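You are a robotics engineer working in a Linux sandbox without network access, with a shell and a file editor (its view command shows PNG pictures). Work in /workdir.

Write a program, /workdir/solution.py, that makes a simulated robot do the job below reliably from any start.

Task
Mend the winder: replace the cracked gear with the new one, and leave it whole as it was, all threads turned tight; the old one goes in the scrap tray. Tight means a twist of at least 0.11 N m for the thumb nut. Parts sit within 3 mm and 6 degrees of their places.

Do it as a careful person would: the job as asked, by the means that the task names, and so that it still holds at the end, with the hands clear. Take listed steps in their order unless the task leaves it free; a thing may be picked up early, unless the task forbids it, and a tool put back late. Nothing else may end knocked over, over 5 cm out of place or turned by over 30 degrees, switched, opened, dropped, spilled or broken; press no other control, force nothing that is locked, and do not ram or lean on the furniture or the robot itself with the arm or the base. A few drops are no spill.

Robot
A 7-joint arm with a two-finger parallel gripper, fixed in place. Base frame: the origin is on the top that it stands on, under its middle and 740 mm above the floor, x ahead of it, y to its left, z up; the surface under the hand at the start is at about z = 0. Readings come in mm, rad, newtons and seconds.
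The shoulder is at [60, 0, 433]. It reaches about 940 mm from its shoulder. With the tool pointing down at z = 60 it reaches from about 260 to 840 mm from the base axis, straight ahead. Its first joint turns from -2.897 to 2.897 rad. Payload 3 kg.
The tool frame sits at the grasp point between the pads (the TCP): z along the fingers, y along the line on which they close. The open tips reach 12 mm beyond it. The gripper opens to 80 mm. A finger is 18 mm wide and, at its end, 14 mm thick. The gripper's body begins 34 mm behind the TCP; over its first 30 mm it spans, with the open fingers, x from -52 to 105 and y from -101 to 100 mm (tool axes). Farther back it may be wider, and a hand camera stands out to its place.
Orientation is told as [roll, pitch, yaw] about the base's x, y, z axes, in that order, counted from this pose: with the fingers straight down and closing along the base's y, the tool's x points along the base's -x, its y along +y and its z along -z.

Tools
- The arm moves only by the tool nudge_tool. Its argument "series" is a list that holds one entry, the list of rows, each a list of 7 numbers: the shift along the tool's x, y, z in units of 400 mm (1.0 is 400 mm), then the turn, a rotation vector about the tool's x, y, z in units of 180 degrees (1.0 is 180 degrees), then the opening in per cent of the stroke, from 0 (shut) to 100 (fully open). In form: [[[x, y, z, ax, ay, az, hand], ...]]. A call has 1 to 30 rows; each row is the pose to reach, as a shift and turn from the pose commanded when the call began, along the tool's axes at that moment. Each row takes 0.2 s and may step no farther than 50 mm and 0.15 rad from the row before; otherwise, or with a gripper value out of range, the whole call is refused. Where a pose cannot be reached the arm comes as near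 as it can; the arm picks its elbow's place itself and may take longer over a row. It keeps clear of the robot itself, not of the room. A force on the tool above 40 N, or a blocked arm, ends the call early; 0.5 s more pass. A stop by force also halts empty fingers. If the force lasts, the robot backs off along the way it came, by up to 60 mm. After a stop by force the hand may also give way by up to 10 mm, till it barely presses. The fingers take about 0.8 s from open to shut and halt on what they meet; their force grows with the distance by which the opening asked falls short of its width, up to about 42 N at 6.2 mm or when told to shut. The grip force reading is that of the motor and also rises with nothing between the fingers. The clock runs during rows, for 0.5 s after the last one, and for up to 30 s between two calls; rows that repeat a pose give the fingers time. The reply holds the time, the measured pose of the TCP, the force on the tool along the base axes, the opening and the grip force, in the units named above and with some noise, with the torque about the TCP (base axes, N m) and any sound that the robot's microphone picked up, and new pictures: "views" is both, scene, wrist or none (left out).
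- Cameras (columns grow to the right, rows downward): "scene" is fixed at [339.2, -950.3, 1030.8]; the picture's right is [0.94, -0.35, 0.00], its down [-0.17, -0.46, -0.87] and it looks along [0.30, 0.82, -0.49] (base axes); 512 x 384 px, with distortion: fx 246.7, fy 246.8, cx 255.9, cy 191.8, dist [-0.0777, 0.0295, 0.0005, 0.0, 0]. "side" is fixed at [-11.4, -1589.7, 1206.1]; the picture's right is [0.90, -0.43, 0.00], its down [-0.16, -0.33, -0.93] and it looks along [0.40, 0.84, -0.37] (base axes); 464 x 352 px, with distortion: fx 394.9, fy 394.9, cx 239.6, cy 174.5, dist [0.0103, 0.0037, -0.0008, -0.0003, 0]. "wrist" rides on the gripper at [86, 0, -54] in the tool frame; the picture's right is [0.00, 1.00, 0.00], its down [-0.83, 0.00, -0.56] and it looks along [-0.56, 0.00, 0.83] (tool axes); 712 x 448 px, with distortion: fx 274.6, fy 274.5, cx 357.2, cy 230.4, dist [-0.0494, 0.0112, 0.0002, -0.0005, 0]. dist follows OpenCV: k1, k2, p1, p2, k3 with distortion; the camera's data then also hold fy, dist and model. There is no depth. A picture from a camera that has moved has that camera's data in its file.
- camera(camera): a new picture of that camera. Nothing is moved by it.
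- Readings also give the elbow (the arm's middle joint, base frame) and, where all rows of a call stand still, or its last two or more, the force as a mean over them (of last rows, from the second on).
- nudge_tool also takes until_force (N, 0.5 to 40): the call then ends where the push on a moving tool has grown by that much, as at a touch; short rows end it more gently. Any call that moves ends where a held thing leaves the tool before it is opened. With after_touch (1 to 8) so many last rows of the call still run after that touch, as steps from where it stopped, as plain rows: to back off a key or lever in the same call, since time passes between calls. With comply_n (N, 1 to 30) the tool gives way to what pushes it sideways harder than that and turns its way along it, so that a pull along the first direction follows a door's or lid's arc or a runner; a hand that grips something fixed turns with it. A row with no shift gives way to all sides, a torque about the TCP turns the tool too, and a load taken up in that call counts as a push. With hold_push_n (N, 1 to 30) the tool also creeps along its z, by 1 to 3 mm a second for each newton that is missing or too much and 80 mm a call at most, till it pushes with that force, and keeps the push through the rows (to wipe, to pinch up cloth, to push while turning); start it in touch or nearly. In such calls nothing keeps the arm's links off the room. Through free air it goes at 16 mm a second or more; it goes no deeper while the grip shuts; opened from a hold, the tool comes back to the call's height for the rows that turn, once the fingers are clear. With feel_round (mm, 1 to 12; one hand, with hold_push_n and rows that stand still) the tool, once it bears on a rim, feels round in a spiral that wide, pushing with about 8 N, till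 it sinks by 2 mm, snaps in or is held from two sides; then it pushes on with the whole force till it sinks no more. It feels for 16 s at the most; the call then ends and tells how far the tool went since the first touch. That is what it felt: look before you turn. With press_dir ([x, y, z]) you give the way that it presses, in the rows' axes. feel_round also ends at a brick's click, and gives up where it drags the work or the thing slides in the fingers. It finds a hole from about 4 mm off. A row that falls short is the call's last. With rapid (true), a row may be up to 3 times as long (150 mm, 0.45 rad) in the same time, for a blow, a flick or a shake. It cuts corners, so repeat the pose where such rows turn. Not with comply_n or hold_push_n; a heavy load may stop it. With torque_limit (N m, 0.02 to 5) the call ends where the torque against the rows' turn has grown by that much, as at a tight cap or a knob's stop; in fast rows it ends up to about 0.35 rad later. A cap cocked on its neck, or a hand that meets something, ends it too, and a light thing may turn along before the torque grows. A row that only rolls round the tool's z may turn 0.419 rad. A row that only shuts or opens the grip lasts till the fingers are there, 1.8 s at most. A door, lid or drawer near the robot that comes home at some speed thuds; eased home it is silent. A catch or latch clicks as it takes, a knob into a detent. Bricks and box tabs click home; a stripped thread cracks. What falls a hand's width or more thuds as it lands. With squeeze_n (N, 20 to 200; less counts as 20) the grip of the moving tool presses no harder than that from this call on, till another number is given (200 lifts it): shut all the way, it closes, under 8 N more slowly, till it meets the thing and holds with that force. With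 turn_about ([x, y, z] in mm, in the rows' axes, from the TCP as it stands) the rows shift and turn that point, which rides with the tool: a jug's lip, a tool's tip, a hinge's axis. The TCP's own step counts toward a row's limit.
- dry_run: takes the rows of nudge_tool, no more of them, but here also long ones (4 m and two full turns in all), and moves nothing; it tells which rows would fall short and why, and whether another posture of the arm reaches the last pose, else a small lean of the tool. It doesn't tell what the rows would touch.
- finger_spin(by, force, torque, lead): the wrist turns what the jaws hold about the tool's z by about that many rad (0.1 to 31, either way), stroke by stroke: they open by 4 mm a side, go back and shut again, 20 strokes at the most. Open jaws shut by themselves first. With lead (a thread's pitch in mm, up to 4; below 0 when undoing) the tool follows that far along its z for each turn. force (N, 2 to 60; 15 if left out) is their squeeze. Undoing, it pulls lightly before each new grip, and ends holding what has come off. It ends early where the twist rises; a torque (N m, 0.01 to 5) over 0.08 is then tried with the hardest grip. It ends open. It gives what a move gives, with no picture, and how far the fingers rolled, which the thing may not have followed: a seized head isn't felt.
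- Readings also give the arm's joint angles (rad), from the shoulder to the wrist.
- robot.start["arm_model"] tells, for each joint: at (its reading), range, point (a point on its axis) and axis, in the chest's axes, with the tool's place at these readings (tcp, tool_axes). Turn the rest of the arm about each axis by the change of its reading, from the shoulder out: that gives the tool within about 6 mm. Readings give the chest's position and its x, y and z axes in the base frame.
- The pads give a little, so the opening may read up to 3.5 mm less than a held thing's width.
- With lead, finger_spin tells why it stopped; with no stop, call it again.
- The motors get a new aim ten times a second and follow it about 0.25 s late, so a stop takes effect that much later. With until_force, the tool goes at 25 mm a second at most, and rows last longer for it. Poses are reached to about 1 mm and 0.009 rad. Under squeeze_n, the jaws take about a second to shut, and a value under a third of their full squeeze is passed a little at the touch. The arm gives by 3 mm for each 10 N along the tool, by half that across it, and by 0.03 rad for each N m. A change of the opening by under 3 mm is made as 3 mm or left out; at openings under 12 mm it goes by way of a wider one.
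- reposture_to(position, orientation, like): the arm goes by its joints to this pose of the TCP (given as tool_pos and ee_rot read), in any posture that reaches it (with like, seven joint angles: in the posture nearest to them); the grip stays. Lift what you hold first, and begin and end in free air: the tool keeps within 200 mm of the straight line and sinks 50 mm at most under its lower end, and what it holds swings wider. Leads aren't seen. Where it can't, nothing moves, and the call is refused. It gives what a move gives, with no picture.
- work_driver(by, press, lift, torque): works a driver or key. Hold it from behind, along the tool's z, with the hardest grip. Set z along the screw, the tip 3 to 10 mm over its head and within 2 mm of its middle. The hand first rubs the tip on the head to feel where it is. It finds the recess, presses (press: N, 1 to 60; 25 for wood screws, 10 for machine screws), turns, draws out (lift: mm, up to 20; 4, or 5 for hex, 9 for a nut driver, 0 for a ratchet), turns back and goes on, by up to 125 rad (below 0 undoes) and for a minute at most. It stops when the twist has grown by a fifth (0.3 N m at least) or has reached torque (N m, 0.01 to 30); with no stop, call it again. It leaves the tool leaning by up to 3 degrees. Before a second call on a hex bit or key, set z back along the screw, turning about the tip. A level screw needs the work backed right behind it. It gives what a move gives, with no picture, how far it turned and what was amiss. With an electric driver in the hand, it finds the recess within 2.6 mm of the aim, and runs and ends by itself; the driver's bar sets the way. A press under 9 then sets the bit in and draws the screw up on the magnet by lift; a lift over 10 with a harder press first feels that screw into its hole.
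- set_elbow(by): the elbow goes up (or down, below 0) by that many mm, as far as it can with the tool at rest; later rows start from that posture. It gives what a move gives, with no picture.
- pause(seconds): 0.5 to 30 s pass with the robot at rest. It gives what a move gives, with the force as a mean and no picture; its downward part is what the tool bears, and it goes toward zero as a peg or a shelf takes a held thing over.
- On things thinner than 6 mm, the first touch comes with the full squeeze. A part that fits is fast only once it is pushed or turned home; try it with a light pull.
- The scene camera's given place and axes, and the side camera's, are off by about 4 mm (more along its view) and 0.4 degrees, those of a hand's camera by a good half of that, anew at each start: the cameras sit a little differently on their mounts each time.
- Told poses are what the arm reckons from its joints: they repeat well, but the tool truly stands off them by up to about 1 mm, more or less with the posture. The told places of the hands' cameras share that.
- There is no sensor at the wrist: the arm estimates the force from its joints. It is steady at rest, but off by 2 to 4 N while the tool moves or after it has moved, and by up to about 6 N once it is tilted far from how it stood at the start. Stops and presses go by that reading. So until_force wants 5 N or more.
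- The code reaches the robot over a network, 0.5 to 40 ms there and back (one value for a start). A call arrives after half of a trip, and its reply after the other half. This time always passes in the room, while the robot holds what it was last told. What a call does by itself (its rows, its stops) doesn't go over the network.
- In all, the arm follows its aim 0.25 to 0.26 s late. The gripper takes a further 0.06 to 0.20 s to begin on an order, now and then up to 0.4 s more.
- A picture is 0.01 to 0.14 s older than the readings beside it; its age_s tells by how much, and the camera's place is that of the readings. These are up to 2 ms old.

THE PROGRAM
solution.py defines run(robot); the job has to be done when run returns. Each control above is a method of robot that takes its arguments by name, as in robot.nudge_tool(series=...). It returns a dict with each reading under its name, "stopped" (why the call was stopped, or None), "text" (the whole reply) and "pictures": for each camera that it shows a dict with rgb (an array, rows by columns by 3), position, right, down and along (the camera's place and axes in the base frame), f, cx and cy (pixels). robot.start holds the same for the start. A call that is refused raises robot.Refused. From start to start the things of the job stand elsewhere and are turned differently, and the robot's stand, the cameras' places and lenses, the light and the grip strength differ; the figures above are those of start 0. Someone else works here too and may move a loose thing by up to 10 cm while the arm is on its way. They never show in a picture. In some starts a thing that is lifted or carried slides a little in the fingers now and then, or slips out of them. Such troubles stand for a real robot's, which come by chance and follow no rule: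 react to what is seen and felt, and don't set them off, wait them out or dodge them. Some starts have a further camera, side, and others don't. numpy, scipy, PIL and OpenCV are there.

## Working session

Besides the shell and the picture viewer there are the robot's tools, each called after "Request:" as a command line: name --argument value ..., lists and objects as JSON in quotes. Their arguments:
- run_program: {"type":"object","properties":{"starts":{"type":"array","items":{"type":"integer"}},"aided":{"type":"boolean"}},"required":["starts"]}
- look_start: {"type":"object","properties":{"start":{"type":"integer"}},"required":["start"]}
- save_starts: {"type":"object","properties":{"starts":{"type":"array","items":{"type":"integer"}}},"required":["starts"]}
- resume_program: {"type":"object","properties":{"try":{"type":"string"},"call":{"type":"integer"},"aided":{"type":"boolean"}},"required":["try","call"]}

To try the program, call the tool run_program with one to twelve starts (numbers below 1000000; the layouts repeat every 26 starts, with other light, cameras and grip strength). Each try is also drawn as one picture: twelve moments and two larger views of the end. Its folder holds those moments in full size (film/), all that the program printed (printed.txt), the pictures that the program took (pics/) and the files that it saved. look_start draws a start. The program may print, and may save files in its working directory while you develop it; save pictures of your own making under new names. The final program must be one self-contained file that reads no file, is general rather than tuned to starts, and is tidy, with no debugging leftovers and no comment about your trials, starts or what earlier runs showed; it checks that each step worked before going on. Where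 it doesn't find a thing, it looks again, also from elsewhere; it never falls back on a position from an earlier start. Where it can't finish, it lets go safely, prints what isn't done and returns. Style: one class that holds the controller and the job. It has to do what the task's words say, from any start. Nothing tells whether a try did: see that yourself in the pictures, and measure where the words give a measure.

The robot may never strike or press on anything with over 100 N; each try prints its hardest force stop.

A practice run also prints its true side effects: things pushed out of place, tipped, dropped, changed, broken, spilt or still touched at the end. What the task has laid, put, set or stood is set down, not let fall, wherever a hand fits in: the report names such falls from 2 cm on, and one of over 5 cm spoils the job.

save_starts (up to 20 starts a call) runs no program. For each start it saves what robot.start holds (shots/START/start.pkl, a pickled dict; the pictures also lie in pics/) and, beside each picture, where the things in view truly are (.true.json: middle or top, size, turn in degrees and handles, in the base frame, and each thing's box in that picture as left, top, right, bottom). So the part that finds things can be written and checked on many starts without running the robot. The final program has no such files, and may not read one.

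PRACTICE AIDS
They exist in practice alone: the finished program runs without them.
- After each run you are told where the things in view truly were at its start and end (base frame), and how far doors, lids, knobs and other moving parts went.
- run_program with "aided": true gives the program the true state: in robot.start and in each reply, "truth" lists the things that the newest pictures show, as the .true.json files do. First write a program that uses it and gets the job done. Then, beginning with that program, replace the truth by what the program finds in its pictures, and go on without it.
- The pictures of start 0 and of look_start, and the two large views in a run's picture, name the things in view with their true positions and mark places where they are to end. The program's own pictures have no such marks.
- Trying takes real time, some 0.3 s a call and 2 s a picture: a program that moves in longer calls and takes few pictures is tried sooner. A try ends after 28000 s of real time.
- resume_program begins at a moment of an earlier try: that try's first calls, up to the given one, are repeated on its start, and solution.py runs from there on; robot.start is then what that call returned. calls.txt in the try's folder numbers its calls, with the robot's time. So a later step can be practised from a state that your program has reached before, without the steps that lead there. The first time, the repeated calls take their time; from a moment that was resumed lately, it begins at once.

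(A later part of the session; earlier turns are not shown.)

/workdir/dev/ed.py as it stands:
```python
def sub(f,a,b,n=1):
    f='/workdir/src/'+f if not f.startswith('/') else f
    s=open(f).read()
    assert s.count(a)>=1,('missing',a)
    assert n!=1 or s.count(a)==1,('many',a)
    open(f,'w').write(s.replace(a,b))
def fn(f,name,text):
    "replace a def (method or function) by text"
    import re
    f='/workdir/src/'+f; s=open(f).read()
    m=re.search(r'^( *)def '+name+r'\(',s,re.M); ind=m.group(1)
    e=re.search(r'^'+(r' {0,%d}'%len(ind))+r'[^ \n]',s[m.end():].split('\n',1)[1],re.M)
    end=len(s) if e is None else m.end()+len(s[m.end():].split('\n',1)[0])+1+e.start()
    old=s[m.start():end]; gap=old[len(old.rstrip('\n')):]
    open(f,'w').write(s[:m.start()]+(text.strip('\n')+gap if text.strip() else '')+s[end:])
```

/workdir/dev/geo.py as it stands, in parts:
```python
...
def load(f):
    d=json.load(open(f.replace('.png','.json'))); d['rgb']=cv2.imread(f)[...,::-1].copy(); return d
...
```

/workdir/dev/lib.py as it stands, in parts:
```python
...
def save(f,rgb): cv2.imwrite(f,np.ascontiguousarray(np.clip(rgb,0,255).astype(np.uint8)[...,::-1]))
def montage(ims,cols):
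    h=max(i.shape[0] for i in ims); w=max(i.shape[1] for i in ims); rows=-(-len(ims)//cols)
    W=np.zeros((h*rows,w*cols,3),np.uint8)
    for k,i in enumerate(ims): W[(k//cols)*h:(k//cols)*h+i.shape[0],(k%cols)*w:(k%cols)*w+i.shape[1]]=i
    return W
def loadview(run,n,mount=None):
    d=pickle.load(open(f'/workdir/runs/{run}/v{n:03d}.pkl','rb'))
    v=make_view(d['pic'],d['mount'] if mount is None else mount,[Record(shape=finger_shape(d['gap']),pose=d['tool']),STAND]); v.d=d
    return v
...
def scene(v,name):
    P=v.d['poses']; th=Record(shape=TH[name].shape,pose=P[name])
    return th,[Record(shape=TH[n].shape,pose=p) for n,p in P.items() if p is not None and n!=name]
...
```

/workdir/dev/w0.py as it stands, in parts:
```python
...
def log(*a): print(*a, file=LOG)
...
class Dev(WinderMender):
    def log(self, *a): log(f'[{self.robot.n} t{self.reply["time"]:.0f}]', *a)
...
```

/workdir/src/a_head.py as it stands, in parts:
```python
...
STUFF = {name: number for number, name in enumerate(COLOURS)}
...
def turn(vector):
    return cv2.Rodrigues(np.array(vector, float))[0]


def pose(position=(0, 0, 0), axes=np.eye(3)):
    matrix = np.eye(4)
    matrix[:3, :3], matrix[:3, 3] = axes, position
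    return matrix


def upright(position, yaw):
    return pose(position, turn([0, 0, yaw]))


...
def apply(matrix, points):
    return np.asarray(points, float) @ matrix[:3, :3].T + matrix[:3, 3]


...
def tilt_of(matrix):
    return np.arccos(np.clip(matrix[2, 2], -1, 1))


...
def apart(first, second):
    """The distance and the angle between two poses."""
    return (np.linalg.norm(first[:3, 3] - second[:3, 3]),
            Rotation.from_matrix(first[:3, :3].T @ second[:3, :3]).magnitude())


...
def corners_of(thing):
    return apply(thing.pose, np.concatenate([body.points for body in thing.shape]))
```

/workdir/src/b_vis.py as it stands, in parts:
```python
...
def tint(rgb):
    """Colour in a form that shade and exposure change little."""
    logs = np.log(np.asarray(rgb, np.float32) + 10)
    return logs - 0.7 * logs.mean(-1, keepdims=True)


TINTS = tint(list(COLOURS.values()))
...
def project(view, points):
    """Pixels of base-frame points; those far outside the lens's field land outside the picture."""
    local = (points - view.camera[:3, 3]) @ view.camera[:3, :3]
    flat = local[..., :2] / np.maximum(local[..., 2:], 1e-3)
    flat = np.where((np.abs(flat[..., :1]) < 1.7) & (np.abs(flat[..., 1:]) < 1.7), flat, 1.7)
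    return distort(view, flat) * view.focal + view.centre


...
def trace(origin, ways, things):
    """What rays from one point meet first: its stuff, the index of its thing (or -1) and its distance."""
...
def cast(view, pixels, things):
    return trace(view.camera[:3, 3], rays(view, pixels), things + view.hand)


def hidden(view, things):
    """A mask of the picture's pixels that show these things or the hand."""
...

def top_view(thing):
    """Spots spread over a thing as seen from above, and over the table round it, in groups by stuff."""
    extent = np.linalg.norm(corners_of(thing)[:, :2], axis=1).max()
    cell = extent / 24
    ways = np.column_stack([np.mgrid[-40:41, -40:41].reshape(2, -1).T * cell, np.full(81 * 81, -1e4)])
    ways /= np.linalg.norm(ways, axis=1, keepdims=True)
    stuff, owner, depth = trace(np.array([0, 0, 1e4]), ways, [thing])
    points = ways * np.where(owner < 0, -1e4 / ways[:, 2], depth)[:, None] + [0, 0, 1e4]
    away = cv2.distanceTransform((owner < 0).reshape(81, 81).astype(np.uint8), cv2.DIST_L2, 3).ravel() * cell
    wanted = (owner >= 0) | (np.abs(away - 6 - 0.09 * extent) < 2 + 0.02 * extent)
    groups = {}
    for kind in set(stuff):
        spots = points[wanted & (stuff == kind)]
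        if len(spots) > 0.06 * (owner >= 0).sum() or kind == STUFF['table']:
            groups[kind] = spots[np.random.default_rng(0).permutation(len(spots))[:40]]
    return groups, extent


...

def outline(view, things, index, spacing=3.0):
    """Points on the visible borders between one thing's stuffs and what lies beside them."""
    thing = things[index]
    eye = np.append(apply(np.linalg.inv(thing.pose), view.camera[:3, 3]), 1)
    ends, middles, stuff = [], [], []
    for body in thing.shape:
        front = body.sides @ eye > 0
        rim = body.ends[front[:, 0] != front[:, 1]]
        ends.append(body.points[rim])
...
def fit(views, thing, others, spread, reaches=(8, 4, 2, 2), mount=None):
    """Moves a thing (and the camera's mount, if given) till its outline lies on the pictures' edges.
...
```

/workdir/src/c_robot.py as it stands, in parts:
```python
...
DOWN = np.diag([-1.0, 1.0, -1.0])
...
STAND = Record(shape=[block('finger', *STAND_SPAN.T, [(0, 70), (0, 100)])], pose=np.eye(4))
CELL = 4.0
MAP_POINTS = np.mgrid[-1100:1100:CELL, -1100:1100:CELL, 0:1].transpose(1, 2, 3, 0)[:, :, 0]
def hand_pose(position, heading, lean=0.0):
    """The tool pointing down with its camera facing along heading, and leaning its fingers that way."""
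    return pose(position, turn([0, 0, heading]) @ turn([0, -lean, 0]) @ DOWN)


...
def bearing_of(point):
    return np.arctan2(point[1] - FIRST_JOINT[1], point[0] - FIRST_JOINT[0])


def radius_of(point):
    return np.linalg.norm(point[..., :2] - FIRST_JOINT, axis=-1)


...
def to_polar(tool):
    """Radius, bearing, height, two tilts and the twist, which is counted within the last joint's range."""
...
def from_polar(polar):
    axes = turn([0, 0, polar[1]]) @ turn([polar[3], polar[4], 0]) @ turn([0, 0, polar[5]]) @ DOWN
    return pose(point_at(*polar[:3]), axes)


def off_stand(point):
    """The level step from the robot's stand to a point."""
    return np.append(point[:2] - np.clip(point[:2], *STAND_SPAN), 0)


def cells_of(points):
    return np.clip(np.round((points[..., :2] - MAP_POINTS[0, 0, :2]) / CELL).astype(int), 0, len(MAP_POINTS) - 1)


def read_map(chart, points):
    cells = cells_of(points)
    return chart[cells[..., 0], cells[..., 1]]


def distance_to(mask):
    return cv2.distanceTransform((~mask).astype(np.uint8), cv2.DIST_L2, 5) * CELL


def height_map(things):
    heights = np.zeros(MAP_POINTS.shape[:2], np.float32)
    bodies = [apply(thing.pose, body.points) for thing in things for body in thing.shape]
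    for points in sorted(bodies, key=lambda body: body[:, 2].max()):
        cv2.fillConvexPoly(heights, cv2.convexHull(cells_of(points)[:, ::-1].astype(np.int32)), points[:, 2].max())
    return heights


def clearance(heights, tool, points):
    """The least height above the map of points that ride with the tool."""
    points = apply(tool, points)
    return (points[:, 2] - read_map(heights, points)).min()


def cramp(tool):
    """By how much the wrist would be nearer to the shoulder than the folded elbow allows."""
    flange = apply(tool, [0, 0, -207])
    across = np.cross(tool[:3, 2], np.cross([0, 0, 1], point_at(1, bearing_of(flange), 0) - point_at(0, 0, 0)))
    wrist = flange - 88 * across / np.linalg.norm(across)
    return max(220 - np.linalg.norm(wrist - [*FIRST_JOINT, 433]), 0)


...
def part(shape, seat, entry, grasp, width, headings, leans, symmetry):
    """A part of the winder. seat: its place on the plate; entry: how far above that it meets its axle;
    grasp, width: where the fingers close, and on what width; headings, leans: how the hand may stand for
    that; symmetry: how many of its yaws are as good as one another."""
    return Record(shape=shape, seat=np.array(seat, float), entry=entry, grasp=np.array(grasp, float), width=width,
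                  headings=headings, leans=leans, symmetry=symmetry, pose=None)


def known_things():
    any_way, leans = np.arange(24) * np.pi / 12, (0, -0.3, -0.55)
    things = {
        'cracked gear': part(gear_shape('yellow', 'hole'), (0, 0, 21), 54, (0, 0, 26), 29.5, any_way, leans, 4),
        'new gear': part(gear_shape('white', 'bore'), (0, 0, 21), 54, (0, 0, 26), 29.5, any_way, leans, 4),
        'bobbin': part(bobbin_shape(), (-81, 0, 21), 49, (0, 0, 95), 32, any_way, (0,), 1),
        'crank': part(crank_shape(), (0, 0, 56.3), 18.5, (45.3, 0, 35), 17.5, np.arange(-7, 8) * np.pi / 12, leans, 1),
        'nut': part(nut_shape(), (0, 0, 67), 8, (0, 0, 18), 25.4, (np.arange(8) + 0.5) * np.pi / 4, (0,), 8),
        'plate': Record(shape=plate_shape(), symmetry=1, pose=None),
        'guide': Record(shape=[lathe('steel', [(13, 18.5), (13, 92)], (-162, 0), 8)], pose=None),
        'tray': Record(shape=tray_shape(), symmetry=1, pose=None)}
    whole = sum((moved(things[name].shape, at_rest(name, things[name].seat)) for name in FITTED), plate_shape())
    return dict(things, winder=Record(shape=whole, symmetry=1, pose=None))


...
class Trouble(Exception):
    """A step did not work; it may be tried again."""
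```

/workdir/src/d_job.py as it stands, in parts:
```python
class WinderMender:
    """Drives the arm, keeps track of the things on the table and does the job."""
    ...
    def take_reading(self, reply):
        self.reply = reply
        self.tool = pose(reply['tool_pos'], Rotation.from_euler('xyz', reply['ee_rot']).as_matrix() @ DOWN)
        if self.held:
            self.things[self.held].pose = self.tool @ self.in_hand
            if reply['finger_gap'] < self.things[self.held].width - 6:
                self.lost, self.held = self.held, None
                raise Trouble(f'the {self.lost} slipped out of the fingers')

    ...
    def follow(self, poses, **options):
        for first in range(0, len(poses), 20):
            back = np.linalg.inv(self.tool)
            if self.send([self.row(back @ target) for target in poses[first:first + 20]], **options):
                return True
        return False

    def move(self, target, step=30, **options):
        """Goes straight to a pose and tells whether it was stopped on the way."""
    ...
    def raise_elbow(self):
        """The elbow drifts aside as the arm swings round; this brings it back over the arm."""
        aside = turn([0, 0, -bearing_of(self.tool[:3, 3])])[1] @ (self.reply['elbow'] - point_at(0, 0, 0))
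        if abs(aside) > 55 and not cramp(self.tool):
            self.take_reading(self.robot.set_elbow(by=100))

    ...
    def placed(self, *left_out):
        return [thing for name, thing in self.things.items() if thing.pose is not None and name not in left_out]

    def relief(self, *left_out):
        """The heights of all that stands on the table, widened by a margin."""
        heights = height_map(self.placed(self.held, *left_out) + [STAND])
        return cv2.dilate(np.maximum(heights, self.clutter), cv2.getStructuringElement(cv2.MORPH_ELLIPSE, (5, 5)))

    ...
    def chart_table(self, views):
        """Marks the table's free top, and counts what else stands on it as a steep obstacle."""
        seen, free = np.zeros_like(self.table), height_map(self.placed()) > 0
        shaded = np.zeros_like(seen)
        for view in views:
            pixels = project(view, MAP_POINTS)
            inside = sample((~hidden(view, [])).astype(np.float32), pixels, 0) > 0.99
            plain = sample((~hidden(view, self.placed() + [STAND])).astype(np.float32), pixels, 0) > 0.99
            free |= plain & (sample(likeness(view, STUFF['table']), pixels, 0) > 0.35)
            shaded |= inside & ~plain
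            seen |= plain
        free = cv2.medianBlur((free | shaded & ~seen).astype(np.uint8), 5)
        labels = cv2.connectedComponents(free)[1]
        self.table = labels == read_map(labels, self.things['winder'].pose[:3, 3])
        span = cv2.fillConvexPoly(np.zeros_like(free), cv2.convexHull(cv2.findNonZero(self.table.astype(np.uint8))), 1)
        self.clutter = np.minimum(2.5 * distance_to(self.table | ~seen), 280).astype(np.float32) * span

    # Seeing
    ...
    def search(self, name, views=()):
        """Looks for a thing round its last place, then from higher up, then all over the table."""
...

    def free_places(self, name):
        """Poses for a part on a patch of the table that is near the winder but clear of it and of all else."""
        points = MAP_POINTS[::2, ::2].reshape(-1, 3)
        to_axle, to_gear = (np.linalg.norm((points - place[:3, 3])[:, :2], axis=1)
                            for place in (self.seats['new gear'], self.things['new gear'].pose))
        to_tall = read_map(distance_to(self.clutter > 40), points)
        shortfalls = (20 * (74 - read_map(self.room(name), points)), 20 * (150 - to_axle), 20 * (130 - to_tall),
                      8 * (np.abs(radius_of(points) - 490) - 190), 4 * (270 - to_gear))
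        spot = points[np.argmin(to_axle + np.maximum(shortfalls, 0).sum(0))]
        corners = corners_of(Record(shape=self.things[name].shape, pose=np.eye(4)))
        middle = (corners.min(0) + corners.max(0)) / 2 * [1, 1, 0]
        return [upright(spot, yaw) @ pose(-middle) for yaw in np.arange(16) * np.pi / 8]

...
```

```bash
cd /workdir && python - <<'E'
import sys; sys.path.insert(0,'dev')
from ed import *
fn('d_job.py','travel','''
    def route(self, target):
        """A way to a pose round the robot and over all that stands between, bowed to keep low and over bare table."""
        heights, room, underside = self.relief(), self.room(), self.underside()
        start, end = to_polar(self.tool), to_polar(target)
        scale = np.array([1, (start[0] + end[0]) / 2, 1, 100, 100, 100])
        chord = (end - start) * scale
        shares = np.linspace(0, 1, int(np.linalg.norm(chord) / 7) + 2)
        along, routes = shares * np.linalg.norm(np.delete(chord, 2)), []
        for bow in (0, -0.1, 0.1, -0.2, 0.2, -0.35, 0.35):
            aside = np.array([chord[1], -chord[0], 0, 0, 0, 0]) * bow
            path = start + (np.outer(shares, chord) + np.outer(np.sin(np.pi * shares), aside)) / scale
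            poses = [from_polar(point) for point in path]
            least = path[:, 2] + 22 - [clearance(heights, tool, underside) for tool in poses]
            kept = [0, -1] if self.held else slice(None)
            least[kept] = np.maximum(least, path[:, 2])[kept]
            path[:, 2] = (least - 1.2 * np.maximum(np.abs(along[:, None] - along) - 15, 0)).max(1)
            cost = 0.02 * np.maximum(path[:, 0] - max(start[0], end[0], 680), 0)
            cost += [0.02 * cramp(from_polar(point)) for point in path]
            if self.held:
                cost += 0.03 * np.maximum(70 - read_map(room, np.array(poses)[:, :3, 3]), 0)
            path = np.vstack([start, path])
            routes.append((np.linalg.norm(np.diff(path, axis=0) * scale, axis=1) @ (1 + cost), path))
        return min(routes, key=lambda route: route[0])[1]

    def travel(self, target):
        path = paced(self.route(target), 18 if self.held else 35)
        stopped = False
        for leg in np.array_split(path, int(np.ptp(path[:, 1]) / 0.8) + 1):
            stopped = stopped or self.follow([from_polar(point) for point in leg])
            self.raise_elbow()
        if stopped or self.move(target, 15) or apart(self.tool, target)[0] > 8:
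            self.stuck = True
            raise Trouble('the arm did not get through')
''')
sub('c_robot.py','''def off_stand(point):''','''def paced(path, step):
    """Points along a polar path that are a row apart."""
    poses = [from_polar(point) for point in path]
    progress = np.cumsum([0] + [max(distance / step, angle / 0.13) for distance, angle in map(apart, poses, poses[1:])])
    marks = np.linspace(0, progress[-1], int(progress[-1]) + 2)[1:]
    return np.column_stack([np.interp(marks, progress, column) for column in path.T])


def off_stand(point):''')
sub('c_robot.py','''def height_map(things):''','''def widened(chart, radius):
    size = 2 * int(radius / CELL) + 1
    return cv2.dilate(chart, cv2.getStructuringElement(cv2.MORPH_ELLIPSE, (size, size)))


def height_map(things):''')
sub('d_job.py',"""        return cv2.dilate(np.maximum(heights, self.clutter), cv2.getStructuringElement(cv2.MORPH_ELLIPSE, (5, 5)))""",
"""        return widened(np.maximum(heights, self.clutter), 8)""")
sub('d_job.py',"""        self.clutter = np.minimum(2.5 * distance_to(self.table | ~seen), 280).astype(np.float32) * span
""","""        depth = distance_to(self.table | ~seen) * span
        walls = np.minimum(5 * widened(depth, 90), 280) * (widened(depth, 16) > 0)
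        funnel = 2.5 * np.maximum(distance_to(height_map([self.things['winder']]) > 0) - 40, 0)
        self.clutter = np.minimum(walls, funnel)
""")
sub('d_job.py','''"""Marks the table's free top, and counts what else stands on it as a steep obstacle."""''',
'''"""Marks the table's free top; what else stands on it counts as tall if it is broad, but not over the winder."""''')
sub('d_job.py',"20 * (130 - to_tall)","20 * (115 - to_tall)")
E
cat > dev/maps.py <<'E'
exec(open('/workdir/dev/lib.py').read())
import glob
def rebuild(run,k=1):
    d=pickle.load(open(f'/workdir/runs/{run}/state0.pkl','rb'))
    m=WinderMender.__new__(WinderMender); m.__dict__.update(d['state']); m.things=known_things()
    for n,p in d['poses'].items(): m.things[n].pose=p
    views=[loadview(run,int(f[-7:-4])) for f in sorted(glob.glob(f'/workdir/runs/{run}/v*.pkl')) if int(f[-7:-4])<=d['n']]
    m.chart_table(views); t,c=m.table,m.clutter
    d=pickle.load(open(f'/workdir/runs/{run}/state{k}.pkl','rb')); m.__dict__.update(d['state']); m.table,m.clutter=t,c
    for n,p in d['poses'].items(): m.things[n].pose=p
    m.reply={'finger_gap':40}
    return m
def mapim(run,k=4):
    m=rebuild(run,k)
    h=height_map(m.placed()+[STAND])
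    im=np.zeros((*h.shape,3)); im[m.table]=(60,80,130)
    c=m.clutter; im[c>0]=np.stack([c[c>0]*.7+55,c[c>0]*.3,c[c>0]*0],1); im[h>0]=(0,200,0)
    def line(path,col):
        for p in paced(path,10):
            i,j=cells_of(from_polar(p)[:3,3]); im[i-1:i+1,j-1:j+1]=col
    def hp(p,z): return hand_pose([*p[:2,3],z],bearing_of(p[:3,3]))
    t=time.time()
    m.tool=hp(m.things['tray'].pose,100); r=m.route(hp(m.things['new gear'].pose,90)); line(r,(255,255,255)); z1=r[:,2].max()
    for a,b,n in ((m.seats['new gear'],m.things['tray'].pose,'cracked gear'),(m.things['new gear'].pose,m.seats['new gear'],'new gear')):
        m.held=n; m.tool=hp(a,110 if n[0]=='c' else 45); m.in_hand=pose([0,0,26],DOWN); r=m.route(hp(b,60 if n[0]=='c' else 110)); line(r,(255,255,0)); print(run,z1.round(),n,r[:,2].max().round(),time.time()-t)
    im=np.ascontiguousarray(im[::-1,::-1][20:400,30:520]).astype(np.uint8)
    cv2.putText(im,run,(5,15),0,.5,(255,255,255),1)
    return im
if __name__=='__main__':
    save('/tmp/a.png',montage([mapim(r) for r in sys.argv[1:]],2))
E
python dev/maps.py 032_start8 032_start11 032_start7 032_start20 028_start3
```

```text
032_start8 314.0 cracked gear 140.0 0.2891576290130615
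032_start8 314.0 new gear 148.0 0.3805050849914551
032_start11 126.0 cracked gear 160.0 0.3031032085418701
032_start11 126.0 new gear 123.0 0.38205718994140625
032_start7 100.0 cracked gear 123.0 0.2707834243774414
032_start7 100.0 new gear 123.0 0.343031644821167
032_start20 100.0 cracked gear 160.0 0.31169891357421875
032_start20 100.0 new gear 123.0 0.40402650833129883
028_start3 100.0 cracked gear 160.0 0.28049254417419434
028_start3 100.0 new gear 123.0 0.3582041263580322
```

View /tmp/a.png

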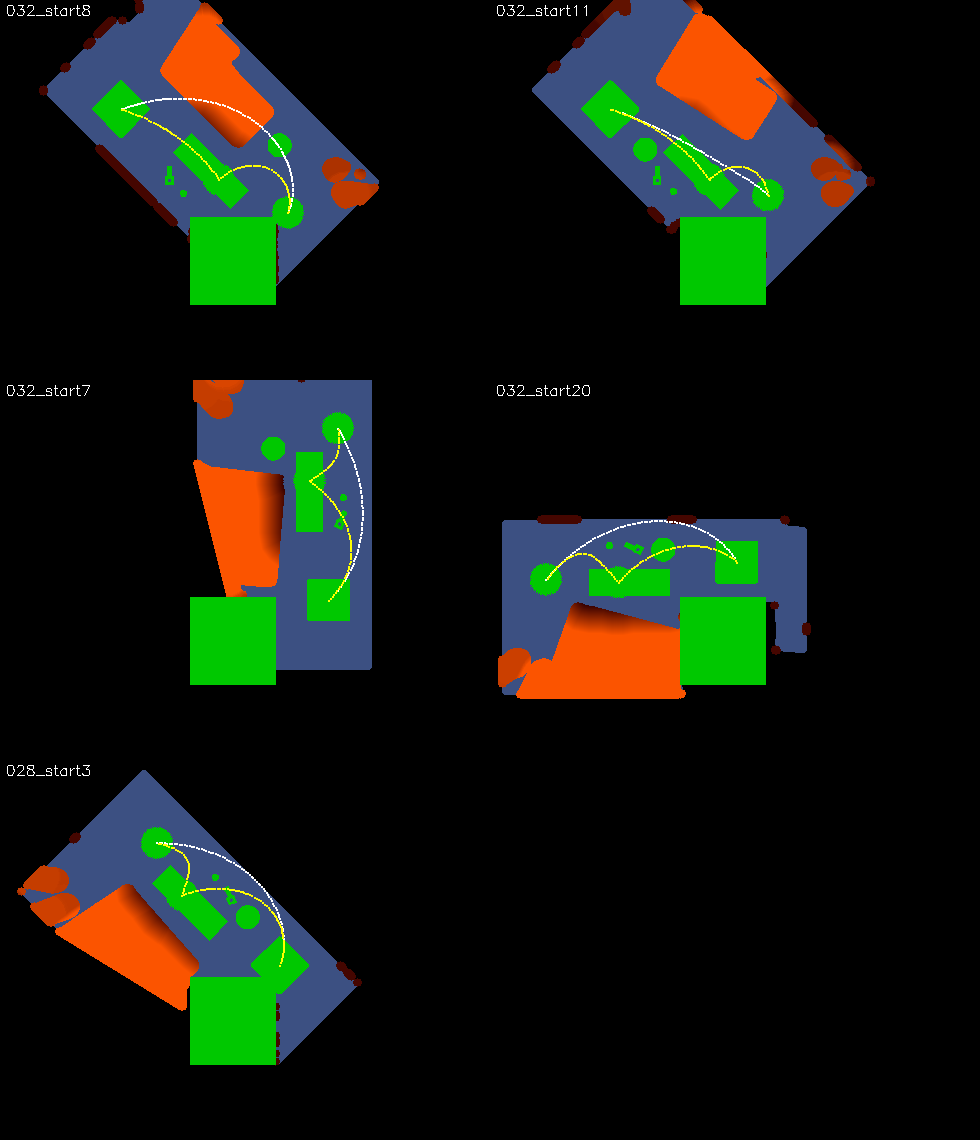

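```bash
cd /workdir && python - <<'E'
import sys; sys.path.insert(0,'dev')
from ed import *
fn('d_job.py','free_places','''
    def free_places(self, name, rest=np.eye(4)):
        """Poses for a part on a clear patch of the table that is near the winder but out of the gears' way."""
        points, axle = MAP_POINTS[::2, ::2].reshape(-1, 3), self.seats['new gear'][:3, 3]
        gear, tray = (self.things[other].pose[:3, 3] for other in ('new gear', 'tray'))
        to_axle, to_tall = off_line(points, axle, axle), read_map(distance_to(self.clutter > 40), points)
        shortfalls = [20 * (74 - read_map(self.room(name), points)), 20 * (150 - to_axle), 20 * (115 - to_tall),
                      8 * (np.abs(radius_of(points) - 490) - 190)]
        if name != 'new gear':
            shortfalls += [4 * (250 - off_line(points, gear, gear)), 3 * (130 - off_line(points, axle, gear)),
                           3 * (190 - off_line(points, axle, tray))]
        spot = points[np.argmin(to_axle + np.maximum(shortfalls, 0).sum(0))]
        corners = corners_of(Record(shape=self.things[name].shape, pose=rest))
        foot = np.append((corners.min(0) + corners.max(0))[:2] / 2, corners[:, 2].min())
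        return [upright(spot, yaw) @ pose(-foot) @ rest for yaw in np.arange(16) * np.pi / 8]
''')
sub('c_robot.py','''def cells_of(points):''','''def off_line(points, start, end):
    """The level distances of points from the stretch between two others."""
    offsets, way = (points - start)[:, :2], (end - start)[:2]
    return np.linalg.norm(offsets - np.outer(np.clip(offsets @ way / (way @ way + 1e-9), 0, 1), way), axis=1)


def cells_of(points):''')
sub('/workdir/dev/maps.py',"""    m=rebuild(run,k)
""","""    m=rebuild(run,1)
    for n in ('nut','crank','bobbin'): m.held=n; m.things[n].pose=m.free_places(n)[0]
    m.held=None
""")
E
python dev/maps.py 032_start8 032_start11 032_start7 032_start20 028_start3
```

```text
032_start8 314.0 cracked gear 140.0 0.22666382789611816
032_start8 314.0 new gear 148.0 0.296886682510376
032_start11 126.0 cracked gear 140.0 0.21068882942199707
032_start11 126.0 new gear 123.0 0.26751065254211426
032_start7 100.0 cracked gear 123.0 0.20548200607299805
032_start7 100.0 new gear 123.0 0.256091833114624
032_start20 100.0 cracked gear 160.0 0.22503089904785156
032_start20 100.0 new gear 123.0 0.28741025924682617
028_start3 100.0 cracked gear 160.0 0.21590590476989746
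028_start3 100.0 new gear 123.0 0.26816320419311523
```

View /tmp/a.png

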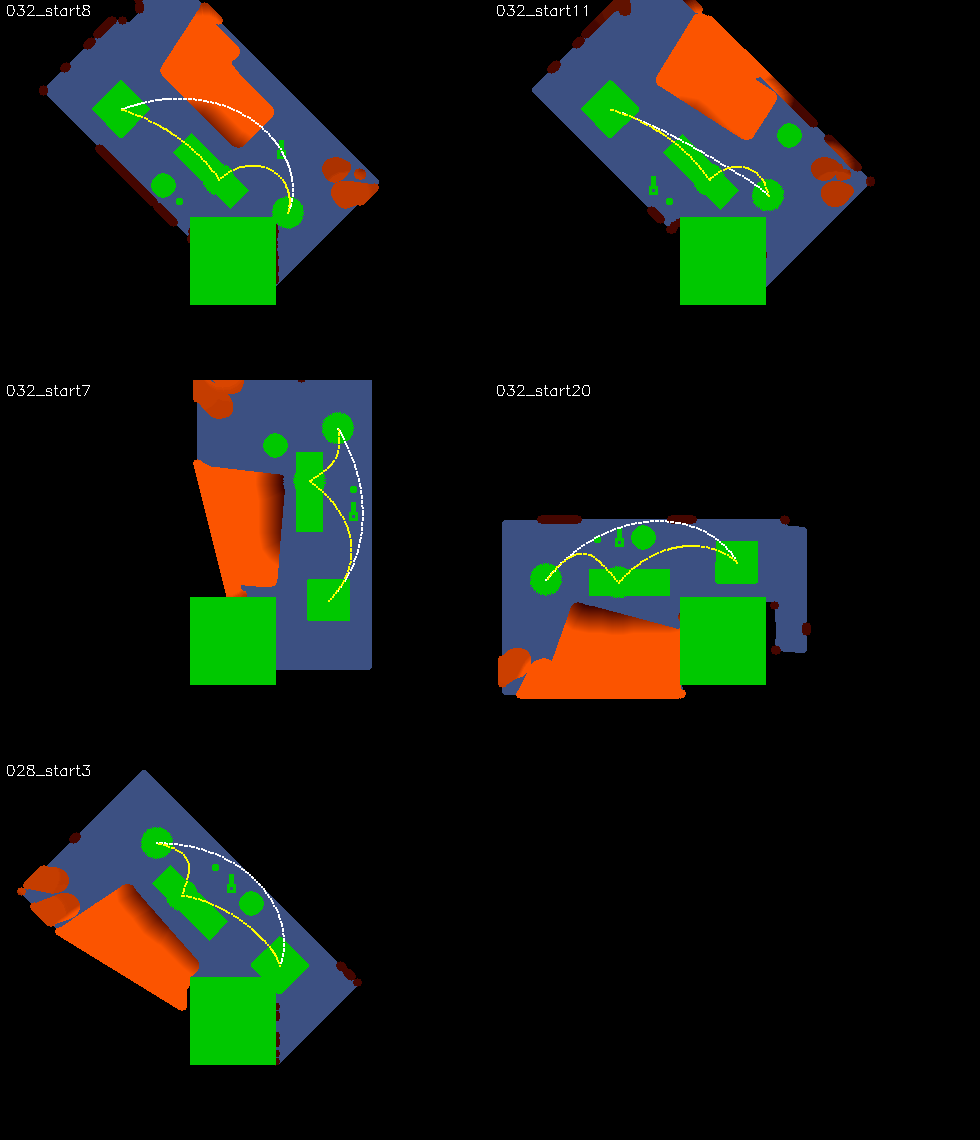

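```bash
cd /workdir && python - <<'E'
import sys; sys.path.insert(0,'dev')
from ed import *
fn('d_job.py','free_places','''
    def free_places(self, name, rest=np.eye(4)):
        """Poses for a part on a clear patch of the table, near the winder and out of the new gear's way."""
        points = MAP_POINTS[::2, ::2].reshape(-1, 3)
        to_axle, to_gear = (np.linalg.norm((points - place[:3, 3])[:, :2], axis=1)
                            for place in (self.seats['new gear'], self.things['new gear'].pose))
        to_tall, to_edge = (read_map(distance_to(mask), points) for mask in (self.clutter > 40, ~self.table))
        shortfalls = (20 * (74 - read_map(self.room(name), points)), 20 * (150 - to_axle), 20 * (115 - to_tall),
                      8 * (np.abs(radius_of(points) - 490) - 190), 2 * (125 - to_edge),
                      4 * (250 - to_gear) * (name != 'new gear'))
        spot = points[np.argmin(to_axle + np.maximum(shortfalls, 0).sum(0))]
        corners = corners_of(Record(shape=self.things[name].shape, pose=rest))
        foot = np.append((corners.min(0) + corners.max(0))[:2] / 2, corners[:, 2].min())
        return [upright(spot, yaw) @ pose(-foot) @ rest for yaw in np.arange(16) * np.pi / 8]
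''')
fn('c_robot.py','off_line','')

# ---- finder
fn('b_vis.py','top_view','''
def from_above(thing, count, reach):
    """The spots that a square grid of upright rays meets, with their stuff and whether they are the thing's."""
    grid = np.mgrid[-count:count + 1, -count:count + 1].reshape(2, -1).T * reach / count
    ways = np.column_stack([grid, np.full(len(grid), -1e4)])
    ways /= np.linalg.norm(ways, axis=1, keepdims=True)
    stuff, owner, depth = trace(np.array([0, 0, 1e4]), ways, [thing])
    return ways * np.where(owner < 0, -1e4 / ways[:, 2], depth)[:, None] + [0, 0, 1e4], stuff, owner == 0


def top_view(thing):
    """Spots spread over a thing as seen from above, and over the table round it, in groups by stuff."""
    extent = np.linalg.norm(corners_of(thing)[:, :2], axis=1).max()
    points, stuff, own = from_above(thing, 40, extent * 40 / 24)
    away = cv2.distanceTransform((~own).reshape(81, 81).astype(np.uint8), cv2.DIST_L2, 3).ravel() * extent / 24
    wanted = own | (np.abs(away - 6 - 0.09 * extent) < 2 + 0.02 * extent)
    groups = {}
    for kind in set(stuff):
        spots = points[wanted & (stuff == kind)]
        if len(spots) > 0.06 * own.sum() or kind == STUFF['table']:
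            groups[kind] = spots[np.random.default_rng(0).permutation(len(spots))[:40]]
    return groups, extent
''')
sub('b_vis.py','''def outline(view''','''def aspects(shape):
    """A shape as seen from many ways: for each, spots spread evenly over what shows, and the area per spot."""
    corners = corners_of(Record(shape=shape, pose=np.eye(4)))
    middle = (corners.min(0) + corners.max(0)) / 2
    extent = np.linalg.norm(corners - middle, axis=1).max()
    sides = []
    for k in range(150):
        axes = turn([0, np.arccos(1 - (k + 0.5) / 75), 0]) @ turn([0, 0, 2.4 * k])
        points, stuff, own = from_above(Record(shape=shape, pose=pose(-axes @ middle, axes)), 17, extent)
        chosen = np.nonzero(own)[0][np.linspace(0, own.sum() - 1, 90).astype(int)]
        sides.append((axes[2], points[chosen] @ axes, stuff[chosen], own.mean()))
    ways, spots, stuff, areas = map(np.array, zip(*sides))
    return Record(middle=middle, extent=extent, ways=ways, spots=spots, stuff=stuff, areas=areas)


def evidence(view, others):
    """For each stuff and every second pixel, how much better it explains the colour than the known things do."""
    height, width = view.rgb.shape[:2]
    pixels = np.mgrid[0:width:2, 0:height:2].T.astype(float)
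    known, _, depth = (part.reshape(pixels.shape[:2]) for part in cast(view, pixels.reshape(-1, 2), others))
    misfit = np.array([np.minimum(mismatch(view.tint[::2, ::2], stuff) / 7, 1) for stuff in STUFF.values()])
    gains = np.minimum(np.take_along_axis(misfit, known[None], 0), 0.7) - misfit
    return np.pad(gains * ~hidden(view, [])[::2, ::2], ((0, 0), (1, 1), (1, 1))), np.pad(depth, 1)


def rummage(views, shape, others, middle, radius):
    """Poses of any tilt near middle in which a shape explains most of what the known things leave unexplained."""
    looks, clues, random = aspects(shape), [evidence(view, others) for view in views], np.random.default_rng(0)

    def score(centres, axes):
        total = 0
        for view, (gains, depth) in zip(views, clues):
            eye = view.camera[:3, 3]
            side = np.argmax(((eye - centres)[:, None] @ axes)[:, 0] @ looks.ways.T, 1)
            points = looks.spots[side] @ axes.transpose(0, 2, 1) + centres[:, None]
            column, row = np.clip(project(view, points) / 2 + 1.5, 0, np.array(depth.shape[::-1]) - 1).astype(int).T
            shows = np.linalg.norm(points - eye, axis=2).T < depth[row, column] + 2
            gain = np.where(points[..., 2].T < -2, -0.5, gains[looks.stuff[side].T, row, column] * shows)
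            total += gain.mean(0) * looks.areas[side] / ((eye - centres) ** 2).sum(1)
        return total

    low, high = [*(middle[:2] - radius), 5], [*(middle[:2] + radius), 55 + looks.extent]
    centres, axes = random.uniform(low, high, (20000, 3)), Rotation.random(20000, random).as_matrix()
    best = np.argsort(-score(centres, axes))[:80]
    centres, axes = centres[best], axes[best]
    for scale in np.geomspace(1, 0.08, 30):
        steps = random.normal(0, scale, (80, 16, 6)) * random.integers(0, 2, (80, 16, 2)).repeat(3, 2)
        steps[:, 0] = 0
        centres = (centres[:, None] + steps[..., :3] * (4 + looks.extent / 6)).reshape(-1, 3)
        axes = Rotation.from_rotvec(0.7 * steps[..., 3:].reshape(-1, 3)).as_matrix() @ axes.repeat(16, 0)
        scores = score(centres, axes).reshape(80, 16)
        best = scores.argmax(1) + 16 * np.arange(80)
        centres, axes = centres[best], axes[best]
    found = []
    for k in np.argsort(-scores.max(1)):
        if all(np.linalg.norm(centres[k] - centres[j]) > 10 or axes[k, :, 2] @ axes[j, :, 2] < 0.9 for j in found):
            found.append(k)
    return [pose(centres[k], axes[k]) @ pose(-looks.middle) for k in found[:8]]


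def outline(view''')
fn('b_vis.py','likeness','''
def mismatch(tints, stuff):
    """How far colours are from a stuff's, squared, in units of what light and gloss do to it."""
    miss = tints - TINTS[stuff]
    shade = miss.mean(-1)
    colourful = np.linalg.norm(TINTS[stuff] - TINTS[stuff].mean())
    return ((miss - shade[..., None]) ** 2).sum(-1) / (0.05 + 0.2 * colourful) ** 2 + (shade / 0.11) ** 2


def likeness(view, stuff):
    """For each pixel, how well (0 to 1) it agrees with a stuff's colour rather than with a rival's."""
    rivals = [STUFF['tray'], STUFF['white']] if stuff == STUFF['table'] else [STUFF['table']]
    agreement = np.array([np.exp(-mismatch(view.tint, kind) / 2) for kind in [stuff] + rivals])
    return (agreement[0] / (agreement.sum(0) + 0.08)).astype(np.float32)
''')
E
cat > /tmp/t.py <<'E'
exec(open('/workdir/dev/lib.py').read())
run='032_start20'
for ns in ((230,239,235),(230,235),(230,239)):
    views=[loadview(run,n) for n in ns]; th,o=scene(views[0],'new gear')
    t=time.time(); G=rummage(views,th.shape,o,np.array([216,590,0.]),130); print('t',time.time()-t)
    for g in G[:4]:
        r=fit(views,Record(shape=th.shape,pose=g),o,(6,6,6,.2,.2,.3),(8,4,2,2)); print(apply(g,[0,0,22]),np.degrees(tilt_of(g)).round(),'->',round(r.match,2),apply(r.pose,[0,0,22]),np.degrees(tilt_of(r.pose)).round(1))
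E
python /tmp/t.py
```

```text
t 2.794949769973755
[214.82 614.22  29.73] 10.0 -> 0.32 [216.73 612.29  34.  ] 7.9
[205.58 605.75  28.89] 11.0 -> 0.32 [206.08 611.03  24.88] 8.3
[215.35 594.5   32.29] 9.0 -> 0.19 [212.85 594.59  32.87] 10.0
[218.33 583.14  33.84] 22.0 -> 0.14 [213.05 582.95  35.91] 18.5
t 2.0272786617279053
[221.29 530.63 132.37] 123.0 -> 0.11 [221.93 531.8  129.95] 123.8
[202.85 540.68 121.19] 91.0 -> 0.08 [201.9  538.14 127.11] 88.3
[188.67 527.23 101.57] 134.0 -> 0.06 [188.22 526.42 101.31] 135.3
[218.57 587.17  32.82] 14.0 -> 0.16 [217.42 585.78  29.08] 21.4
t 2.066488265991211
[115.65 562.09 197.25] 61.0 -> 0.13 [114.13 562.68 195.06] 61.9
[101.43 546.56 203.45] 35.0 -> 0.13 [100.71 546.77 201.77] 32.4
[ 99.08 562.26 188.47] 29.0 -> 0.13 [ 95.7  562.91 186.13] 28.1
[100.54 559.42 173.71] 42.0 -> 0.1 [101.59 558.51 173.42] 44.5
```

```bash
cd /workdir && cat > /tmp/t.py <<'E'
exec(open('/workdir/dev/lib.py').read())
run='032_start20'
views=[loadview(run,n) for n in (230,235)]; th,o=scene(views[0],'new gear')
ims=[]
for v in views:
    g,d=evidence(v,o); w=g[STUFF['white']][1:-1,1:-1]
    ims+=[v.rgb, cv2.resize(np.dstack([np.clip(-w,0,1),np.clip(w,0,1),0*w])*255,(712,448))]
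save('/tmp/a.png',montage([np.clip(i,0,255).astype(np.uint8) for i in ims],2))
E
python /tmp/t.py
```

```text
(no output)
```

View /tmp/a.png

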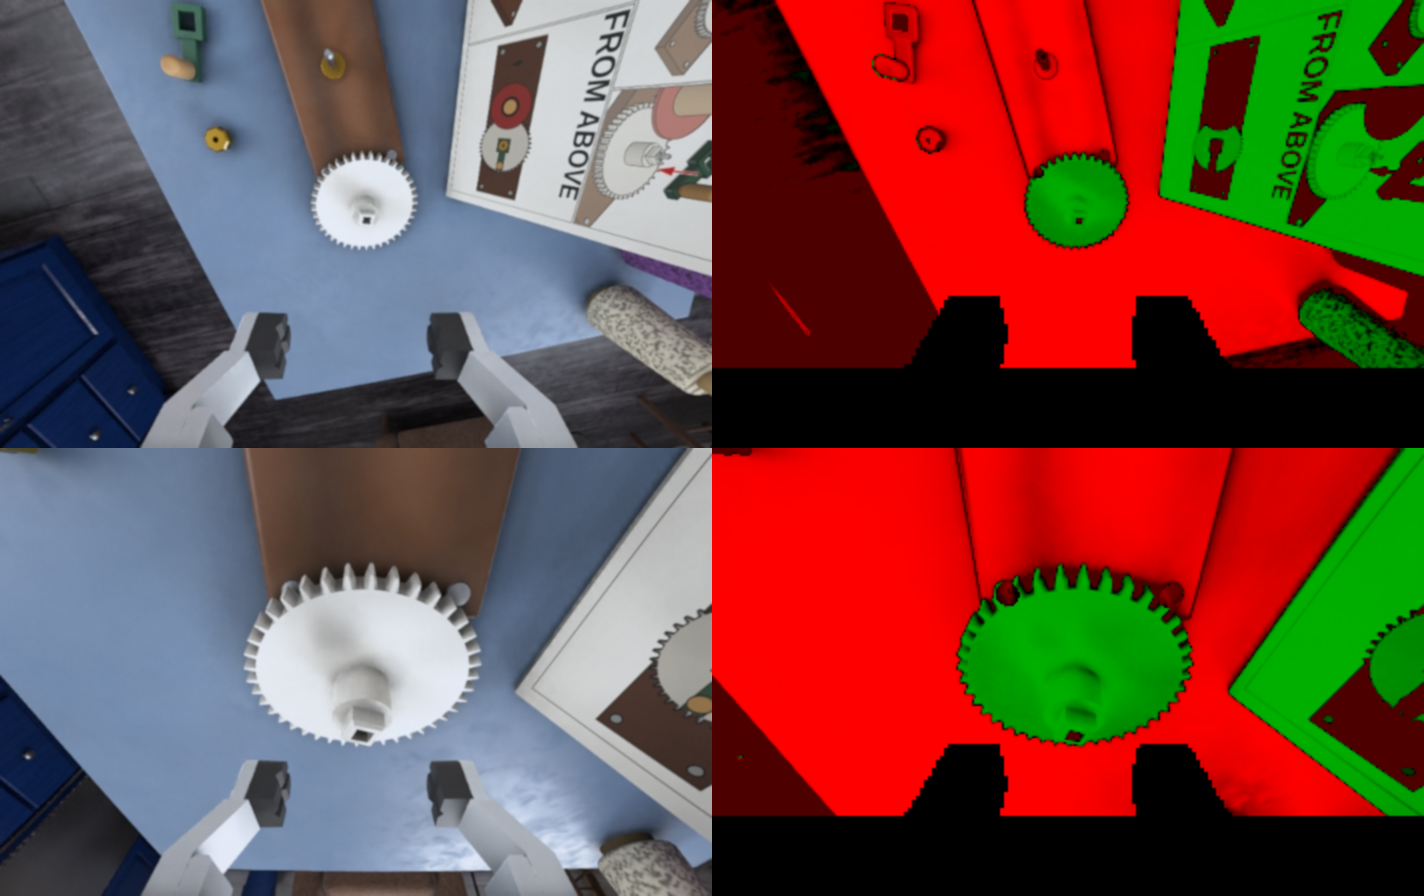

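```bash
cd /workdir && python - <<'E'
import re,glob,numpy as np
for f in sorted(glob.glob('runs/0[23]*/log.txt')):
    for l in open(f):
        m=re.search(r'measure (.*?) v\d+ (\S+) \(.*t([\d.]+)\) moved \[(.*?)\]',l)
        if m:
            d=np.array(m.group(4).split(),float)
            if np.linalg.norm(d)>2.5 and m.group(1)!='nut' or np.linalg.norm(d)>2.5: print(f[5:17],l.strip()[:170])
E
sed -n '/=== step 5/,/TROUBLE/p' runs/032_start20/log.txt | cut -c1-230 | tail -12
```

```text
023_start0/l [356 t488]   measure crank v356 0.81 (548.0,251.4,58.5 y44.6 t11.9) moved [-0.56 -0.04  2.51] true [565.0, 267.0, 77.0] y45.0 t11
024_start0/l [356 t488]   measure crank v356 0.66 (550.2,253.7,58.6 y44.4 t18.1) moved [ 0.75  0.99 -3.45] true [564.0, 269.0, 77.0] y45.0 t11
024_start0/l [367 t501]   measure crank v367 0.87 (548.6,251.3,59.5 y44.9 t14.2) moved [ 0.06 -0.51  2.51] true [566.0, 268.0, 77.0] y45.0 t14
024_start0/l [367 t501]   measure crank v367 0.88 (548.6,251.2,59.8 y44.9 t14.6) moved [-0.93 -1.49 -2.21] true [566.0, 268.0, 77.0] y45.0 t14
024_start0/l [378 t515]   measure crank v378 0.45 (548.3,252.2,62.5 y44.8 t20.4) moved [-0.28  0.47  5.5 ] true [569.0, 273.0, 72.0] y45.0 t36
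024_start0/l [378 t515]   measure crank v378 0.56 (548.3,252.3,64.1 y44.9 t28.4) moved [-0.6   0.26  4.56] true [569.0, 273.0, 72.0] y45.0 t36
024_start0/l [378 t515]   measure crank v378 0.85 (548.6,252.6,65.2 y45.0 t35.2) moved [-0.89 -0.03  3.14] true [569.0, 273.0, 72.0] y45.0 t36
024_start0/l [389 t532]   measure crank v389 0.82 (548.1,251.6,59.3 y44.7 t14.2) moved [-1.41 -1.06 -2.7 ] true [565.0, 269.0, 77.0] y45.0 t13
024_start0/l [400 t546]   measure crank v400 0.63 (550.1,253.7,59.0 y45.0 t19.1) moved [ 0.61  1.   -3.  ] true [565.0, 267.0, 77.0] y45.0 t11
024_start0/l [411 t560]   measure crank v411 0.86 (548.4,251.5,59.6 y45.0 t14.6) moved [-1.13 -1.16 -2.44] true [566.0, 269.0, 77.0] y45.0 t13
024_start0/l [422 t575]   measure crank v422 0.87 (548.7,252.4,61.6 y45.0 t24.3) moved [0.12 0.65 4.61] true [568.0, 272.0, 74.0] y45.0 t25
024_start0/l [433 t590]   measure crank v433 0.64 (550.3,254.0,58.8 y44.7 t18.4) moved [ 0.84  1.29 -3.2 ] true [564.0, 269.0, 77.0] y45.0 t11
024_start0/l [444 t603]   measure crank v444 0.59 (550.2,253.7,58.8 y44.8 t18.0) moved [ 0.7   0.98 -3.2 ] true [565.0, 269.0, 77.0] y45.0 t12
025_start1/l [195 t308]   measure nut v195 0.87 (613.7,-159.1,74.3 y-97.9 t0.0) moved [-1.57  1.44 -3.23] true [615.0, -160.0, 78.0] y83.0 t0
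025_start1/l [197 t311]   measure nut v197 0.91 (615.0,-160.2,72.4 y-98.0 t0.1) moved [ 1.31 -1.14 -1.94] true [615.0, -160.0, 78.0] y83.0 t0
025_start1/l [357 t556]   measure nut v357 0.81 (613.8,-159.1,75.6 y-161.3 t0.0) moved [-1.24  1.1  -3.5 ] true [615.0, -160.0, 79.0] y108.0 t0
025_start1/l [359 t559]   measure nut v359 0.89 (615.0,-160.1,73.4 y-162.9 t0.1) moved [ 1.17 -0.98 -2.21] true [615.0, -160.0, 79.0] y108.0 t0
025_start1/l [458 t692]   measure crank v458 0.78 (704.2,-19.8,2.7 y-0.4 t0.1) moved [0.27 0.2  2.66] true [724.0, -19.0, 23.0] y0.0 t0
025_start1/l [500 t752]   measure tray v500 0.69 (139.3,-241.0,3.1 y0.2 t0.5) moved [-0.48 -0.55  2.9 ] true [140.0, -240.0, 4.0] y0.0 tNone
025_start1/l [505 t759]   measure cracked gear v505 0.82 (139.4,-241.2,6.6 y-45.0 t0.3) moved [-0.34 -0.73  2.41] true [139.0, -240.0, 26.0] y-45.0 t0
025_start1/l [517 t774]   measure new gear v517 0.83 (828.7,-272.3,2.9 y4.3 t0.2) moved [-1.38  0.33  2.43] true [828.0, -272.0, 22.0] y103.0 t0
025_start1/l [1727 t2670]   measure nut v1727 0.89 (615.7,-160.1,69.5 y-89.6 t0.0) moved [0.43 0.1  3.1 ] true [615.0, -160.0, 76.0] y1.0 t0
025_start1/l [2334 t3607]   measure nut v2334 0.87 (615.7,-159.6,69.4 y-44.1 t0.0) moved [0.2  0.6  3.08] true [615.0, -160.0, 76.0] y2.0 t0
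025_start1/l [2941 t4524]   measure nut v2941 0.87 (615.8,-159.7,69.6 y87.1 t0.0) moved [0.28 0.32 3.16] true [615.0, -160.0, 76.0] y-2.0 t0
028_start3/l [414 t686]   measure crank v411 0.89 (477.4,250.9,56.3 y43.5 t4.0) moved [-0.01  0.23 -2.49] true [492.0, 266.0, 78.0] y43.0 t4
032_start20/ [157 t234]   measure bobbin v157 0.85 (339.6,283.0,18.6 y67.2 t1.6) moved [ -0.29  -1.2  -13.63] true [341.0, 284.0, 74.0] y66.0 t0
032_start20/ [257 t363]   measure new gear v257 0.34 (216.3,618.1,0.8 y-0.7 t0.1) moved [-1.92  2.07  0.92] true [216.0, 621.0, 33.0] y-20.0 t10
032_start20/ [269 t378]   measure new gear v269 0.34 (216.1,619.5,1.0 y-0.8 t0.1) moved [-1.4   1.83  1.06] true [216.0, 622.0, 33.0] y-20.0 t10
032_start20/ [314 t437]   measure new gear v314 0.33 (216.0,623.3,1.1 y-1.0 t0.2) moved [-2.75  1.98  1.08] true [216.0, 626.0, 32.0] y-20.0 t10
032_start20/ [326 t452]   measure new gear v326 0.36 (216.1,624.6,1.2 y-1.0 t0.0) moved [ 2.39 -0.07  0.99] true [216.0, 627.0, 32.0] y-19.0 t10
032_start20/ [337 t466]   measure new gear v337 0.36 (216.7,626.4,1.3 y8.1 t0.1) moved [2.57 1.09 1.14] true [217.0, 629.0, 32.0] y-20.0 t10
032_start7/l [124 t194]   measure crank v124 0.83 (616.0,-260.4,54.8 y-0.1 t4.2) moved [ 0.92 -0.3  -2.53] true [637.0, -260.0, 78.0] y0.0 t4
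032_start7/l [165 t249]   measure bobbin v165 0.96 (743.9,-115.9,-0.4 y22.5 t0.2) moved [ 3.86  0.15 -0.42] true [744.0, -116.0, 56.0] y18.0 t0
032_start7/l [183 t277]   measure tray v183 0.74 (139.1,-339.3,0.3 y-0.1 t0.3) moved [ 1.19 -2.19  1.95] true [140.0, -340.0, 4.0] y0.0 tNone
032_start7/l [195 t294]   measure new gear v195 0.79 (828.4,-374.1,0.2 y0.9 t0.1) moved [ 2.87 -0.47  0.24] true [828.0, -373.0, 22.0] y154.0 t0
032_start8/l [194 t294]   measure tray v194 0.80 (581.1,495.0,1.0 y-134.7 t0.4) moved [0.12 1.35 2.11] true [580.0, 495.0, 4.0] y-135.0 tNone
032_start8/l [254 t377]   measure bobbin v254 0.92 (354.3,155.7,78.4 y-135.0 t3.4) moved [-3.1  -3.5   0.48] true [356.0, 158.0, 134.0] y-134.0 t3
032_start8/l [454 t696]   measure crank v451 0.96 (301.0,102.1,56.5 y-136.0 t4.0) moved [-0.49 -0.96 -2.3 ] true [286.0, 87.0, 78.0] y-136.0 t4
[202 t296]   measure new gear v202 0.84 (220.2,751.8,0.2 y-0.2 t0.1) moved [ 0.33 -0.03  0.26] true [221.0, 752.0, 22.0] y-36.0 t0
   [204] nudge_tool {'until_force': 6} STOP tool_pos: [191.2, 718.5, 25.1] | force: [-0.6, -0.3, -1.5] | stopped in row 10: the force on the tool changed by as much as was asked; the commanded pose now lies on the row's line, as f
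[209 t307]   travel [680.     1.38 200.    -0.     0.15   0.  ] q [ 1.48  0.78 -0.13  1.5   0.11  1.03 -0.06]
[211 t308]   measure new gear v211 0.84 (205.1,733.5,0.1 y-0.1 t0.2) moved [-0.52 -1.06 -0.04] true [206.0, 733.0, 22.0] y-36.0 t0
[213 t310]   grasp new gear [747.77   1.38  26.14   0.     0.     0.19]
[215 t312]   travel [747.84   1.38  89.21   0.     0.     0.19] q [ 1.43  1.13 -0.09  1.18  0.11  0.83 -0.24]
[216 t313]   measure new gear v216 0.88 (205.1,733.2,-0.2 y-0.1 t0.1) moved [-0.02 -0.36 -0.32] true [206.0, 733.0, 22.0] y-36.0 t0
[219 t317]   measure new gear v219 0.80 (205.3,733.0,-0.0 y-0.1 t0.1) moved [ 0.21 -0.12  0.14] true [206.0, 733.0, 22.0] y-36.0 t0
[221 t319]   measure new gear v221 0.78 (204.5,733.0,-0.0 y-0.1 t0.1) moved [-0.8   0.08  0.01] true [205.0, 733.0, 22.0] y-36.0 t0
   [225] nudge_tool {} STOP tool_pos: [213.6, 575.1, 107.5] | force: [0.3, -0.3, -0.2] | stopped in row 10: the held thing left the tool; the commanded pose is now the measured one
[225 t324]   travel [488.21   1.26 108.63   0.    -0.     0.94] q [ 1.35  0.69 -0.04  2.    0.05  0.45 -0.66]
[225 t324] TROUBLE the new gear slipped out of the fingers
```

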